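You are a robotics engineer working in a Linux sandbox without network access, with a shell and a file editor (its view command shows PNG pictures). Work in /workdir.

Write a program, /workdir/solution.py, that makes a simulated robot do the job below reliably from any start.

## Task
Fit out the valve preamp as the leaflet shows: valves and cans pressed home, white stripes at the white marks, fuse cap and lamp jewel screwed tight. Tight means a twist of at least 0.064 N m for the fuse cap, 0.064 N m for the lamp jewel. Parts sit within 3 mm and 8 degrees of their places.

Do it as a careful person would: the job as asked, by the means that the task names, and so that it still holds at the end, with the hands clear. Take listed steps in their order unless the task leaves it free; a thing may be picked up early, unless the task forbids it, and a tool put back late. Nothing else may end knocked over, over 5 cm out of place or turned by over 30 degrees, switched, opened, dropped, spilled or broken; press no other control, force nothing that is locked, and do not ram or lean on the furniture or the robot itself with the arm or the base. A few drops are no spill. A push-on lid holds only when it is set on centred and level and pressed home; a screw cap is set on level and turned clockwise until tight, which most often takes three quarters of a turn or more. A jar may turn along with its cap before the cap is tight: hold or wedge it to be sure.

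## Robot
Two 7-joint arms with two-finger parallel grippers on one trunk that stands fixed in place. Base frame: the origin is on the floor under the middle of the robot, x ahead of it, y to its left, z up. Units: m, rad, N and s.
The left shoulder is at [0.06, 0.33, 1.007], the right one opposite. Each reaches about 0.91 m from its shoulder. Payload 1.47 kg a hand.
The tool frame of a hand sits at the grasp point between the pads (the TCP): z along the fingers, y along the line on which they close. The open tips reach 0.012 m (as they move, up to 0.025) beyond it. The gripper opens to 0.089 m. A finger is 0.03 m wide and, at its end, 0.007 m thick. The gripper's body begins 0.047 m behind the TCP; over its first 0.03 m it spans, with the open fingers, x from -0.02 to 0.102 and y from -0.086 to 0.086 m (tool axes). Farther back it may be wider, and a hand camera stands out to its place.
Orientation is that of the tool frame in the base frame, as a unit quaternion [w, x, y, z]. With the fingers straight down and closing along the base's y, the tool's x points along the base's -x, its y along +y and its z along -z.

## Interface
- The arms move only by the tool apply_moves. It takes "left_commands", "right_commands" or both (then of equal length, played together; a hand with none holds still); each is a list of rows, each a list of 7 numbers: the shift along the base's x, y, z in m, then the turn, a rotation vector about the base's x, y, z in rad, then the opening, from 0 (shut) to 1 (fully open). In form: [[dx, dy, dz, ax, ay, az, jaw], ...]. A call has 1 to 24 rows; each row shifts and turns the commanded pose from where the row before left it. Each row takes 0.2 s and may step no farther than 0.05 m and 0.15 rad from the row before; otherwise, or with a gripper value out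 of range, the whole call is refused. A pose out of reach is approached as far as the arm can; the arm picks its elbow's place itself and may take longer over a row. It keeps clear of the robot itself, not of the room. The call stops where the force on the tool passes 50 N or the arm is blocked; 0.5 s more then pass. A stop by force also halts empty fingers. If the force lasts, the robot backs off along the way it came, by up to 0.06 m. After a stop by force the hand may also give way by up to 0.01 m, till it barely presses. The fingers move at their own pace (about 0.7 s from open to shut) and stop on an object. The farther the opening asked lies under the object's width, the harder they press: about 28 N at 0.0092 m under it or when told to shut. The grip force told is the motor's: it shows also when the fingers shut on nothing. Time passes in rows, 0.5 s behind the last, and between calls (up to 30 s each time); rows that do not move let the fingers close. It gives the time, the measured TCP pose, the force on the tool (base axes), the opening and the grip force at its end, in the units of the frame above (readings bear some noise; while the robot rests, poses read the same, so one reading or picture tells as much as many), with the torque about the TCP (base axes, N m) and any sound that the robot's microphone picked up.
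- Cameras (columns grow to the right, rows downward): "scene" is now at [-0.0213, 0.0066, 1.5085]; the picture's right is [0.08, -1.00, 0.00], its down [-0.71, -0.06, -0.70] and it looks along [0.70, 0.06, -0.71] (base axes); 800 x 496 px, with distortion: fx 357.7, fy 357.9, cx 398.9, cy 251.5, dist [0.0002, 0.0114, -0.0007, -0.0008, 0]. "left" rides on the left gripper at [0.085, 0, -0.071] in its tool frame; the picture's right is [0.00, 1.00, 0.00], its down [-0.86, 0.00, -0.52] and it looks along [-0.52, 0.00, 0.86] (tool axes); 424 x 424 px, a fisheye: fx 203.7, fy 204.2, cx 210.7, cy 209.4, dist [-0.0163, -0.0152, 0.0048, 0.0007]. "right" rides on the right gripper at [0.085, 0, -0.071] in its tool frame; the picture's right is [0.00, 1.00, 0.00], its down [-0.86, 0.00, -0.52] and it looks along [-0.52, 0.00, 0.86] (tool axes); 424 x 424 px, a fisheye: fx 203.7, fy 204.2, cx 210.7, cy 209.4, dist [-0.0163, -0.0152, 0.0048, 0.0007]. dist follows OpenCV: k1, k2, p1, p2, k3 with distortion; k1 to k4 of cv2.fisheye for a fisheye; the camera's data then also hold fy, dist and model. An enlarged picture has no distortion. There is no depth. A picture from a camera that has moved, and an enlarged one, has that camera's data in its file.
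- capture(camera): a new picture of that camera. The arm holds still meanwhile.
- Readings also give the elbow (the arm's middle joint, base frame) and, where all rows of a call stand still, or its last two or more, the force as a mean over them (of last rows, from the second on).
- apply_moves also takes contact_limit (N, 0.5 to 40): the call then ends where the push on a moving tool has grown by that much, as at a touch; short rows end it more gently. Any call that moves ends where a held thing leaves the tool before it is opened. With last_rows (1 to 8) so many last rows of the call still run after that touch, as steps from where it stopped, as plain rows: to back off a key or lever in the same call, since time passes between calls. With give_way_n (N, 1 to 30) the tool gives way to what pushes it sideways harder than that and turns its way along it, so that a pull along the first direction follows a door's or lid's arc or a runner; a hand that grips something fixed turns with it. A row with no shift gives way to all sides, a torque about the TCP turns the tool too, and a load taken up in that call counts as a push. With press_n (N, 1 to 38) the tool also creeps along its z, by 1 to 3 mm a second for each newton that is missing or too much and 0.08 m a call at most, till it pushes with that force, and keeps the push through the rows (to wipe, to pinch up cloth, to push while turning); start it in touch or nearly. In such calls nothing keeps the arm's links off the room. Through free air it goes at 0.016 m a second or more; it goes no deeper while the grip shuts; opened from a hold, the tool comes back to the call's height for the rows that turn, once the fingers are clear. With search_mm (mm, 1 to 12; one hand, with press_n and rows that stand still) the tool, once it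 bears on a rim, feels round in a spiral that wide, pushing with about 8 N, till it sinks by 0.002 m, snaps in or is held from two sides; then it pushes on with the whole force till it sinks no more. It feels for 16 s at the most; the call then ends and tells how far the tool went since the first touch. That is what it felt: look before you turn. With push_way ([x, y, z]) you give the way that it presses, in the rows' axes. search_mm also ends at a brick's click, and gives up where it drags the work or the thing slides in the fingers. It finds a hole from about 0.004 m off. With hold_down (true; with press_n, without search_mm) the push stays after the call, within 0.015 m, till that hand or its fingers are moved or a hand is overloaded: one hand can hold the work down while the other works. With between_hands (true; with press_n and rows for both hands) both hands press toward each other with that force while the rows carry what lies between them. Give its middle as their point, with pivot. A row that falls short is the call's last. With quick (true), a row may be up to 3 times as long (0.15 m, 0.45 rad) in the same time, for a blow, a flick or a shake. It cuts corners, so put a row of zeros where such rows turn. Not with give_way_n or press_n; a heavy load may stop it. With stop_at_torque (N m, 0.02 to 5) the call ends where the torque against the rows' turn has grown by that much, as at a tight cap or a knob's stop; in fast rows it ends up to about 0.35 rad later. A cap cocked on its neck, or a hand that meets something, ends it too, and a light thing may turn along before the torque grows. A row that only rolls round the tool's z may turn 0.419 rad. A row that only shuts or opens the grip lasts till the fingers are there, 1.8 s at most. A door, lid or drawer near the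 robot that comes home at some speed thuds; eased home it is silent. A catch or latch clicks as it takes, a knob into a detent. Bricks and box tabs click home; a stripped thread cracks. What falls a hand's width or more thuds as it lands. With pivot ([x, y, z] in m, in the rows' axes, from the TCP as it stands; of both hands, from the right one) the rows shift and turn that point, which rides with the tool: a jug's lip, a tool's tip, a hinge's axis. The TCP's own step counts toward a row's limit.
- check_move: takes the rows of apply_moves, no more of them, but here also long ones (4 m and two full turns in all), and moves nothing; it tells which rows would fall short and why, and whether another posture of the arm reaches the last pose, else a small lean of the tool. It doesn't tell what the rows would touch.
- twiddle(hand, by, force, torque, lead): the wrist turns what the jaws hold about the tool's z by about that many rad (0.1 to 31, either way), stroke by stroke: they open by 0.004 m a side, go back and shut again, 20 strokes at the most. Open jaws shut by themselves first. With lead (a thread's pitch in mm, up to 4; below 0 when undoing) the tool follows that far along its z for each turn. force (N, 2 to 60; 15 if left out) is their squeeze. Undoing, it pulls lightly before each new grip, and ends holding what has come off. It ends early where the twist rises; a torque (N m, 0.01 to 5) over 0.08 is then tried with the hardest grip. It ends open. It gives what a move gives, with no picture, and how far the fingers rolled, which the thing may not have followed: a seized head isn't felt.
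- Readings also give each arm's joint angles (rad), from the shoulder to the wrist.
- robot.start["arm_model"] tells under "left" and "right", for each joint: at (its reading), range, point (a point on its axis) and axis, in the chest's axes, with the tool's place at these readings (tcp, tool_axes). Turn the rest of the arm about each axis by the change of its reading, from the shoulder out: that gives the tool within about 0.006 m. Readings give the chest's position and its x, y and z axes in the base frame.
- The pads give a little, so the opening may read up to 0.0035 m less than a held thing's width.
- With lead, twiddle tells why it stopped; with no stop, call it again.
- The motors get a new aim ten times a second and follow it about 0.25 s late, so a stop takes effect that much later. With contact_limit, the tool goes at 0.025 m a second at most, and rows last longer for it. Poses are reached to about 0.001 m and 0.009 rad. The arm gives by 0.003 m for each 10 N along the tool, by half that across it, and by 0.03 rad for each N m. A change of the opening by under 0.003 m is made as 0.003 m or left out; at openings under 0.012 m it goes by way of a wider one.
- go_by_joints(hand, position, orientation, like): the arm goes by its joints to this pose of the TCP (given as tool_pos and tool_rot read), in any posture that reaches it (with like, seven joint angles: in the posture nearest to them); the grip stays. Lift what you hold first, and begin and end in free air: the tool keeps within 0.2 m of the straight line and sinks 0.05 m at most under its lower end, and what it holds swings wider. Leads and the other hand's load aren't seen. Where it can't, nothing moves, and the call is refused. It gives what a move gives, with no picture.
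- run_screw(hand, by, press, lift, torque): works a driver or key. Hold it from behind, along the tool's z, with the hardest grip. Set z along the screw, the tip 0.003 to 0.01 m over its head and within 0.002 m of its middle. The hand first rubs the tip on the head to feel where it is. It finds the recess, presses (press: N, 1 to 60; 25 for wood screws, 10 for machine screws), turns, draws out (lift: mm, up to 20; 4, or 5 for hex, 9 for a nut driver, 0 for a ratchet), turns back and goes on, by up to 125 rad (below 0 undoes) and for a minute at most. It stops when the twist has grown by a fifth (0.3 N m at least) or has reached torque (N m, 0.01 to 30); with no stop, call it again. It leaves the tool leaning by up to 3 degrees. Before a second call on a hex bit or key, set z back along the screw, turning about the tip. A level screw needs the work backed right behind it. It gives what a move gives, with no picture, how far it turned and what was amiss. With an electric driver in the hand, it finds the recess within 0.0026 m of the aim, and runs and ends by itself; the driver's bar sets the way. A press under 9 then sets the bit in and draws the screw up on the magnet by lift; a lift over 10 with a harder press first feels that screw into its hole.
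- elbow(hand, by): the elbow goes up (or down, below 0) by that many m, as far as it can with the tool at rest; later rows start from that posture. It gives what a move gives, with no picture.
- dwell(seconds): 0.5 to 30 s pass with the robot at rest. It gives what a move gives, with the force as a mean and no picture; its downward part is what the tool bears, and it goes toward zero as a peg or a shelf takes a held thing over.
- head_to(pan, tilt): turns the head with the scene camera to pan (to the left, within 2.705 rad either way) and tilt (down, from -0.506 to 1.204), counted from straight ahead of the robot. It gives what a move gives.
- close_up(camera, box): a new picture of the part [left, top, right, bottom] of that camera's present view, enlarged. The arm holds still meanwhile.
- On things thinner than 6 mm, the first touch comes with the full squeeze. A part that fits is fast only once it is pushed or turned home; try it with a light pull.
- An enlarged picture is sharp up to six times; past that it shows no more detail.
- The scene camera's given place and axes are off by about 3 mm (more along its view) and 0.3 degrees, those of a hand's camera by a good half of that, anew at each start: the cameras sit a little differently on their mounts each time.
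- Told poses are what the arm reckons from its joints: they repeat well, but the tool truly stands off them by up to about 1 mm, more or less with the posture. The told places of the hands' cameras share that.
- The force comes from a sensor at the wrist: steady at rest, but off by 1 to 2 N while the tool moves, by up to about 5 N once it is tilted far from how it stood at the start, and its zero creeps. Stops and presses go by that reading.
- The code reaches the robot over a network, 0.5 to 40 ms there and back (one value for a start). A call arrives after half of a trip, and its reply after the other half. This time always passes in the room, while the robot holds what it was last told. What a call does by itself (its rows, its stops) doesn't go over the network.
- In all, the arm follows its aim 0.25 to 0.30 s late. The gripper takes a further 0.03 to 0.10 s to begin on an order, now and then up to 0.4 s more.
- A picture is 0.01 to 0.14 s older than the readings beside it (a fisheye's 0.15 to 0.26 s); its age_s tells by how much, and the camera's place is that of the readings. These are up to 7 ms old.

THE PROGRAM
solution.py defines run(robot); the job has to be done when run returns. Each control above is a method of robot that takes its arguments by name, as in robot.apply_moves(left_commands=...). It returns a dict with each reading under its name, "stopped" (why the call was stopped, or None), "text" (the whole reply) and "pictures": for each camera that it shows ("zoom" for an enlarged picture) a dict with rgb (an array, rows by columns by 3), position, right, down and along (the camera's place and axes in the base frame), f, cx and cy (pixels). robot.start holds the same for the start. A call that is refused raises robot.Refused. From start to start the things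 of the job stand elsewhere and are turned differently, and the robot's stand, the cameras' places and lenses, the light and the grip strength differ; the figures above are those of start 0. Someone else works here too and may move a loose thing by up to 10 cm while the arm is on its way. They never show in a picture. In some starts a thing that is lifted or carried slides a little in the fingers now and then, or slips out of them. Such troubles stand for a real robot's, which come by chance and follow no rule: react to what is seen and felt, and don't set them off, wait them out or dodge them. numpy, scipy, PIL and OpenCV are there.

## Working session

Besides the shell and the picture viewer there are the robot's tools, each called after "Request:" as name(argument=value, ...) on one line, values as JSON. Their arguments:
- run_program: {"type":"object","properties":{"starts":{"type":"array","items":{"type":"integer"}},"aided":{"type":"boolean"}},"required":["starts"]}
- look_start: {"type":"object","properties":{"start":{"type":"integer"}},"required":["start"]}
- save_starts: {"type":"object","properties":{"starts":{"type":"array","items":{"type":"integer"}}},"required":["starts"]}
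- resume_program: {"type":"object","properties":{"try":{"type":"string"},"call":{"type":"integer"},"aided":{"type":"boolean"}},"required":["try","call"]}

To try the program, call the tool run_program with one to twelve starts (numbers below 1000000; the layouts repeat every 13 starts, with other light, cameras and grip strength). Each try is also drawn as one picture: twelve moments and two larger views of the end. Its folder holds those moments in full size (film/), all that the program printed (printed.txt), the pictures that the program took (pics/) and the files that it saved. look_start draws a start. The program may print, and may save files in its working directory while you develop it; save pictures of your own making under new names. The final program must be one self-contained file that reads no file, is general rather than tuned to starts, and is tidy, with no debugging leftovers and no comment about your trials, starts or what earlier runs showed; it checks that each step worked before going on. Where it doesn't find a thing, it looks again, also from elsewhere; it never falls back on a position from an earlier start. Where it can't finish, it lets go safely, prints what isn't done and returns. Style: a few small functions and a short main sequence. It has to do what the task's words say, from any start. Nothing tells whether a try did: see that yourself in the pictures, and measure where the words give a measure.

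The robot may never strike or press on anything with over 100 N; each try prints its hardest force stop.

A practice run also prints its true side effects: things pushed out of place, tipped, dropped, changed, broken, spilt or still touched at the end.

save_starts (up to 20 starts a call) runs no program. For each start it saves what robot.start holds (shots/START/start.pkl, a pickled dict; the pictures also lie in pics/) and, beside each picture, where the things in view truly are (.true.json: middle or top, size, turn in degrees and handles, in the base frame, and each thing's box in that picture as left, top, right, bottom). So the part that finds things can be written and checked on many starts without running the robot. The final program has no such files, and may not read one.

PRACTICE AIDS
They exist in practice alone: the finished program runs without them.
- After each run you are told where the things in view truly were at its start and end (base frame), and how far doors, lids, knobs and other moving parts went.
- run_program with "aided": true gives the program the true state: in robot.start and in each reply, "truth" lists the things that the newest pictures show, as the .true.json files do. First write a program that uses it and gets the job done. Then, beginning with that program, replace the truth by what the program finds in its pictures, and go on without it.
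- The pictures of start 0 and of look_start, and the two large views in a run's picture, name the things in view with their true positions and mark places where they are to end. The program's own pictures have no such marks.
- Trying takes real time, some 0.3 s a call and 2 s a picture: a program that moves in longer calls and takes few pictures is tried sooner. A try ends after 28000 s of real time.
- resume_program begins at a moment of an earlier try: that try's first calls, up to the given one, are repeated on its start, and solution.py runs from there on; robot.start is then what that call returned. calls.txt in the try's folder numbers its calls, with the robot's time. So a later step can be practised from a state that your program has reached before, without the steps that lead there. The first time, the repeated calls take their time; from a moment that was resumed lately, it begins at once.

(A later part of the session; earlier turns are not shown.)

Request:
run_program(starts=[10,11,2,4,5,7], aided=true)

```text
start 10: the program ran to its end; ended at 558 s after 334 calls; force stops 0; side effects: none; picture: runs/026_start10/film.png
truly, at the start (base frame, m): valve preamp middle [0.841, -0.034, 0.797], turned -82.0 degrees; output valve middle [0.714, 0.335, 0.799], turned -38.0 degrees; rectifier valve middle [0.711, 0.263, 0.789], turned -143.0 degrees; small valve middle [0.645, 0.267, 0.782], turned -93.0 degrees; small valve middle [0.648, 0.339, 0.782], turned -93.0 degrees; small valve middle [0.588, 0.341, 0.782], turned -93.0 degrees; shield can middle [0.558, -0.041, 0.772], turned -113.0 degrees; shield can middle [0.644, -0.211, 0.772], turned -82.0 degrees; shield can middle [0.631, 0.019, 0.772], turned -99.0 degrees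; fuse cap middle [0.706, 0.024, 0.753], turned -114.0 degrees; lamp jewel middle [0.579, -0.156, 0.752], turned -93.0 degrees; door lever middle [0.339, 0.522, 1.021], turned to -0.0 degrees (shut 0.0, open 40.0); tall block middle [0.57, -0.282, 0.78], turned -94.0 degrees; tall block middle [0.643, -0.282, 0.78], turned -87.0 degrees; short block middle [0.563, -0.356, 0.755], turned -86.0 degrees; valve holder middle [0.651, 0.302, 0.75], turned -93.0 degrees
truly, at the end (base frame, m): valve preamp middle [0.841, -0.034, 0.797], turned -83.0 degrees; fuse middle [0.585, 0.269, 0.761], turned -93.0 degrees; output valve middle [0.714, 0.335, 0.799], turned -38.0 degrees; rectifier valve middle [0.711, 0.263, 0.789], turned -143.0 degrees; small valve middle [0.645, 0.267, 0.782], turned -93.0 degrees; small valve middle [0.648, 0.339, 0.782], turned -93.0 degrees; small valve middle [0.588, 0.341, 0.782], turned -93.0 degrees; shield can middle [0.558, -0.041, 0.772], turned -113.0 degrees; shield can middle [0.644, -0.211, 0.772], turned -82.0 degrees; shield can middle [0.631, 0.019, 0.772], turned -99.0 degrees; fuse cap middle [0.822, -0.152, 0.82], turned -101.0 degrees; lamp jewel middle [0.814, -0.093, 0.812], turned -5.0 degrees; door lever middle [0.339, 0.522, 1.021], turned to -0.0 degrees (shut 0.0, open 40.0); door middle [0.05, 0.522, 0.999], turned to 0.0 degrees (shut 0.0, open 100.0); tall block middle [0.57, -0.282, 0.78], turned -94.0 degrees; short block middle [0.563, -0.356, 0.755], turned -86.0 degrees
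truly, parts that move: door lever turns from 0 (shut) to 40 (open) degrees: -0 at the start, -0 to -0 on the way, -0 at the end; door turns from 0 (shut) to 100 (open) degrees: 0 at the start, 0 to 0 on the way, 0 at the end
lamp jewel: it does not run down its thread and get tight
Trouble: it has been put back
Done.

start 11: the program ran to its end; ended at 578 s after 353 calls; force stops 0; side effects: none; picture: runs/026_start11/film.png
truly, at the start (base frame, m): valve preamp middle [0.816, -0.01, 0.797], turned -106.0 degrees; output valve middle [0.721, 0.342, 0.799], turned -40.0 degrees; rectifier valve middle [0.715, 0.271, 0.789], turned -145.0 degrees; small valve middle [0.65, 0.276, 0.782], turned -95.0 degrees; small valve middle [0.655, 0.347, 0.782], turned -95.0 degrees; small valve middle [0.596, 0.352, 0.782], turned -95.0 degrees; shield can middle [0.539, -0.059, 0.772], turned -89.0 degrees; shield can middle [0.711, -0.218, 0.772], turned -92.0 degrees; shield can middle [0.647, -0.046, 0.772], turned -77.0 degrees; fuse cap middle [0.661, -0.139, 0.753], turned -106.0 degrees; lamp jewel middle [0.565, -0.192, 0.752], turned -92.0 degrees; door lever middle [0.339, 0.522, 1.021], turned to -0.0 degrees (shut 0.0, open 40.0); tall block middle [0.57, -0.282, 0.78], turned -93.0 degrees; tall block middle [0.643, -0.282, 0.78], turned -87.0 degrees; valve holder middle [0.656, 0.311, 0.75], turned -95.0 degrees
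truly, at the end (base frame, m): valve preamp middle [0.815, -0.009, 0.797], turned -106.0 degrees; fuse middle [0.59, 0.28, 0.761], turned -95.0 degrees; output valve middle [0.721, 0.342, 0.799], turned -40.0 degrees; rectifier valve middle [0.715, 0.271, 0.789], turned -145.0 degrees; small valve middle [0.65, 0.276, 0.782], turned -95.0 degrees; small valve middle [0.655, 0.347, 0.782], turned -95.0 degrees; small valve middle [0.596, 0.352, 0.782], turned -95.0 degrees; shield can middle [0.539, -0.059, 0.772], turned -89.0 degrees; shield can middle [0.711, -0.218, 0.772], turned -92.0 degrees; shield can middle [0.647, -0.046, 0.772], turned -77.0 degrees; fuse cap middle [0.751, -0.111, 0.82], turned -28.0 degrees; lamp jewel middle [0.768, -0.053, 0.812], turned -92.0 degrees; door lever middle [0.339, 0.522, 1.021], turned to -0.0 degrees (shut 0.0, open 40.0); door middle [0.05, 0.522, 0.999], turned to 0.0 degrees (shut 0.0, open 100.0); tall block middle [0.57, -0.282, 0.78], turned -93.0 degrees; short block middle [0.563, -0.356, 0.755], turned -86.0 degrees
truly, parts that move: door lever turns from 0 (shut) to 40 (open) degrees: -0 at the start, -0 to -0 on the way, -0 at the end; door turns from 0 (shut) to 100 (open) degrees: 0 at the start, 0 to 0 on the way, 0 at the end
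fuse cap: it does not run down its thread and get tight
Trouble: it has been put back
Done.

start 2: the program ran to its end; ended at 912 s after 795 calls; force stops 0; side effects: none; picture: runs/026_start2/film.png
truly, at the start (base frame, m): valve preamp middle [0.809, 0.005, 0.797], turned -100.0 degrees; output valve middle [0.72, 0.312, 0.799], turned -55.0 degrees; rectifier valve middle [0.695, 0.244, 0.789], turned -160.0 degrees; small valve middle [0.633, 0.267, 0.782], turned -110.0 degrees; small valve middle [0.658, 0.335, 0.782], turned -110.0 degrees; small valve middle [0.602, 0.356, 0.782], turned -110.0 degrees; shield can middle [0.754, -0.195, 0.772], turned -66.0 degrees; shield can middle [0.651, -0.143, 0.772], turned -80.0 degrees; shield can middle [0.589, -0.073, 0.772], turned -85.0 degrees; fuse cap middle [0.656, 0.021, 0.753], turned -80.0 degrees; lamp jewel middle [0.582, -0.222, 0.752], turned -108.0 degrees; door lever middle [0.339, 0.522, 1.021], turned to -0.0 degrees (shut 0.0, open 40.0); tall block middle [0.57, -0.282, 0.78], turned -94.0 degrees; door middle [0.05, 0.522, 0.999], turned to 0.0 degrees (shut 0.0, open 100.0); valve holder middle [0.649, 0.3, 0.75], turned -110.0 degrees
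truly, at the end (base frame, m): valve preamp middle [0.808, 0.005, 0.797], turned -100.0 degrees; fuse middle [0.577, 0.288, 0.761], turned -110.0 degrees; output valve middle [0.72, 0.312, 0.799], turned -55.0 degrees; rectifier valve middle [0.695, 0.244, 0.789], turned -160.0 degrees; small valve middle [0.633, 0.267, 0.782], turned -110.0 degrees; small valve middle [0.658, 0.335, 0.782], turned -110.0 degrees; small valve middle [0.602, 0.356, 0.782], turned -110.0 degrees; shield can middle [0.754, -0.195, 0.772], turned -66.0 degrees; shield can middle [0.651, -0.143, 0.772], turned -80.0 degrees; shield can middle [0.589, -0.073, 0.772], turned -85.0 degrees; fuse cap middle [0.754, -0.102, 0.82], turned -85.0 degrees; lamp jewel middle [0.764, -0.043, 0.812], turned -16.0 degrees; door lever middle [0.339, 0.522, 1.021], turned to -0.0 degrees (shut 0.0, open 40.0); door middle [0.05, 0.522, 0.999], turned to 0.0 degrees (shut 0.0, open 100.0); tall block middle [0.57, -0.282, 0.78], turned -94.0 degrees; short block middle [0.563, -0.356, 0.755], turned -86.0 degrees
truly, parts that move: door lever turns from 0 (shut) to 40 (open) degrees: -0 at the start, -0 to -0 on the way, -0 at the end; door turns from 0 (shut) to 100 (open) degrees: 0 at the start, 0 to 0 on the way, 0 at the end
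lamp jewel: it does not run down its thread and get tight
Trouble: it has been put back
Done.

start 4: the program ran to its end; ended at 601 s after 419 calls; force stops 0; side effects: none; picture: runs/026_start4/film.png
truly, at the start (base frame, m): valve preamp middle [0.797, -0.038, 0.797], turned -100.0 degrees; output valve middle [0.708, 0.28, 0.799], turned -65.0 degrees; rectifier valve middle [0.672, 0.218, 0.789], turned -170.0 degrees; small valve middle [0.615, 0.251, 0.782], turned -120.0 degrees; small valve middle [0.651, 0.313, 0.782], turned -120.0 degrees; small valve middle [0.599, 0.344, 0.782], turned -120.0 degrees; shield can middle [0.554, -0.051, 0.772], turned -116.0 degrees; shield can middle [0.629, -0.162, 0.772], turned -70.0 degrees; shield can middle [0.583, 0.024, 0.772], turned -121.0 degrees; fuse cap middle [0.618, -0.075, 0.753], turned -79.0 degrees; lamp jewel middle [0.524, -0.19, 0.752], turned -85.0 degrees; door lever middle [0.339, 0.522, 1.021], turned to -0.0 degrees (shut 0.0, open 40.0); valve holder middle [0.636, 0.28, 0.75], turned -120.0 degrees; tall block middle [0.57, -0.282, 0.78], turned -93.0 degrees
truly, at the end (base frame, m): valve preamp middle [0.797, -0.038, 0.797], turned -100.0 degrees; fuse middle [0.563, 0.282, 0.761], turned -120.0 degrees; output valve middle [0.708, 0.28, 0.799], turned -65.0 degrees; rectifier valve middle [0.672, 0.218, 0.789], turned -170.0 degrees; small valve middle [0.615, 0.251, 0.782], turned -120.0 degrees; small valve middle [0.651, 0.313, 0.782], turned -120.0 degrees; small valve middle [0.599, 0.344, 0.782], turned -120.0 degrees; shield can middle [0.554, -0.051, 0.772], turned -116.0 degrees; shield can middle [0.629, -0.162, 0.772], turned -70.0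 degrees; shield can middle [0.583, 0.024, 0.772], turned -121.0 degrees; fuse cap middle [0.722, -0.134, 0.807], turned -124.0 degrees; lamp jewel middle [0.754, -0.086, 0.812], turned -89.0 degrees; door lever middle [0.339, 0.522, 1.021], turned to -0.0 degrees (shut 0.0, open 40.0); door middle [0.05, 0.522, 0.999], turned to 0.0 degrees (shut 0.0, open 100.0); tall block middle [0.57, -0.282, 0.78], turned -93.0 degrees; short block middle [0.563, -0.356, 0.755], turned -86.0 degrees
truly, parts that move: door lever turns from 0 (shut) to 40 (open) degrees: -0 at the start, -0 to -0 on the way, -0 at the end; door turns from 0 (shut) to 100 (open) degrees: 0 at the start, 0 to 0 on the way, 0 at the end
lamp jewel: it does not run down its thread and get tight
Trouble: it has been put back
Trouble: it does not run down its thread and get tight
Trouble: it is not where it should be
Trouble: it is not to be seen
Trouble: it is not to be seen
Trouble: it is not to be seen
Not done: rectifier, output valve, valve V3, valve V2, valve V1, red can, yellow can, blue can, fuse, fuse cap

start 5: the program ran to its end; ended at 29 s after 16 calls; force stops 0; side effects: none; picture: runs/026_start5/film.png
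truly, at the start (base frame, m): valve preamp middle [0.78, -0.034, 0.797], turned -90.0 degrees; output valve middle [0.674, 0.342, 0.799], turned -14.0 degrees; rectifier valve middle [0.699, 0.274, 0.789], turned -119.0 degrees; small valve middle [0.638, 0.251, 0.782], turned -69.0 degrees; small valve middle [0.612, 0.318, 0.782], turned -69.0 degrees; small valve middle [0.556, 0.297, 0.782], turned -69.0 degrees; shield can middle [0.613, -0.169, 0.772], turned -98.0 degrees; shield can middle [0.649, -0.224, 0.772], turned -104.0 degrees; shield can middle [0.583, -0.045, 0.772], turned -124.0 degrees; fuse cap middle [0.542, -0.146, 0.753], turned -112.0 degrees; lamp jewel middle [0.599, -0.233, 0.752], turned -121.0 degrees; door lever middle [0.339, 0.522, 1.021], turned to -0.0 degrees (shut 0.0, open 40.0); valve holder middle [0.629, 0.286, 0.75], turned -69.0 degrees; tall block middle [0.57, -0.282, 0.78], turned -93.0 degrees
truly, at the end (base frame, m): valve preamp middle [0.78, -0.034, 0.797], turned -90.0 degrees; fuse middle [0.582, 0.229, 0.761], turned -69.0 degrees; output valve middle [0.674, 0.342, 0.799], turned -14.0 degrees; rectifier valve middle [0.699, 0.274, 0.789], turned -119.0 degrees; small valve middle [0.638, 0.251, 0.782], turned -69.0 degrees; small valve middle [0.612, 0.318, 0.782], turned -69.0 degrees; small valve middle [0.556, 0.297, 0.782], turned -69.0 degrees; shield can middle [0.613, -0.169, 0.772], turned -98.0 degrees; shield can middle [0.649, -0.224, 0.772], turned -104.0 degrees; shield can middle [0.583, -0.045, 0.772], turned -124.0 degrees; fuse cap middle [0.542, -0.146, 0.753], turned -112.0 degrees; lamp jewel middle [0.599, -0.233, 0.752], turned -121.0 degrees; door lever middle [0.339, 0.522, 1.021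], turned to -0.0 degrees (shut 0.0, open 40.0); door middle [0.05, 0.522, 0.999], turned to 0.0 degrees (shut 0.0, open 100.0); tall block middle [0.57, -0.282, 0.78], turned -93.0 degrees; short block middle [0.563, -0.356, 0.755], turned -86.0 degrees
truly, parts that move: door lever turns from 0 (shut) to 40 (open) degrees: -0 at the start, -0 to -0 on the way, -0 at the end; door turns from 0 (shut) to 100 (open) degrees: 0 at the start, 0 to 0 on the way, 0 at the end
Trouble: there is no room to take it
Trouble: there is no room to take it
Trouble: there is no room to take it
Trouble: there is no room to take it
Trouble: there is no room to take it
Not done: rectifier, output valve, valve V3, valve V2, valve V1, red can, yellow can, blue can, fuse, lamp jewel, fuse cap

start 7: the program ran to its end; ended at 591 s after 359 calls; force stops 0; side effects: none; picture: runs/026_start7/film.png
truly, at the start (base frame, m): valve preamp middle [0.779, 0.023, 0.797], turned -88.0 degrees; output valve middle [0.708, 0.346, 0.799], turned -28.0 degrees; rectifier valve middle [0.717, 0.275, 0.789], turned -133.0 degrees; small valve middle [0.652, 0.266, 0.782], turned -83.0 degrees; small valve middle [0.642, 0.337, 0.782], turned -83.0 degrees; small valve middle [0.583, 0.329, 0.782], turned -83.0 degrees; shield can middle [0.561, -0.065, 0.772], turned -111.0 degrees; shield can middle [0.527, -0.15, 0.772], turned -90.0 degrees; shield can middle [0.588, -0.007, 0.772], turned -51.0 degrees; fuse cap middle [0.711, -0.172, 0.753], turned -58.0 degrees; lamp jewel middle [0.578, -0.202, 0.752], turned -100.0 degrees; door lever middle [0.339, 0.522, 1.021], turned to -0.0 degrees (shut 0.0, open 40.0); tall block middle [0.57, -0.282, 0.78],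 turned -94.0 degrees; tall block middle [0.643, -0.282, 0.78], turned -87.0 degrees; short block middle [0.563, -0.356, 0.755], turned -86.0 degrees; extra tall block middle [0.727, -0.278, 0.792], turned -94.0 degrees
truly, at the end (base frame, m): valve preamp middle [0.779, 0.023, 0.797], turned -89.0 degrees; fuse middle [0.592, 0.258, 0.761], turned -83.0 degrees; output valve middle [0.708, 0.346, 0.799], turned -28.0 degrees; rectifier valve middle [0.717, 0.275, 0.789], turned -133.0 degrees; small valve middle [0.652, 0.266, 0.782], turned -83.0 degrees; small valve middle [0.642, 0.337, 0.782], turned -83.0 degrees; small valve middle [0.583, 0.329, 0.782], turned -83.0 degrees; shield can middle [0.561, -0.065, 0.772], turned -111.0 degrees; shield can middle [0.526, -0.15, 0.772], turned -91.0 degrees; shield can middle [0.588, -0.007, 0.772], turned -51.0 degrees; fuse cap middle [0.747, -0.093, 0.82], turned -38.0 degrees; lamp jewel middle [0.746, -0.033, 0.812], turned 16.0 degrees; door lever middle [0.339, 0.522, 1.021], turned to -0.0 degrees (shut 0.0, open 40.0); door middle [0.05, 0.522, 0.999], turned to 0.0 degrees (shut 0.0, open 100.0); tall block middle [0.57, -0.282, 0.78], turned -94.0 degrees; short block middle [0.563, -0.356, 0.755], turned -86.0 degrees
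truly, parts that move: door lever turns from 0 (shut) to 40 (open) degrees: -0 at the start, -0 to -0 on the way, -0 at the end; door turns from 0 (shut) to 100 (open) degrees: 0 at the start, 0 to 0 on the way, 0 at the end
lamp jewel: it does not run down its thread and get tight
Trouble: it has been put back
Done.
```

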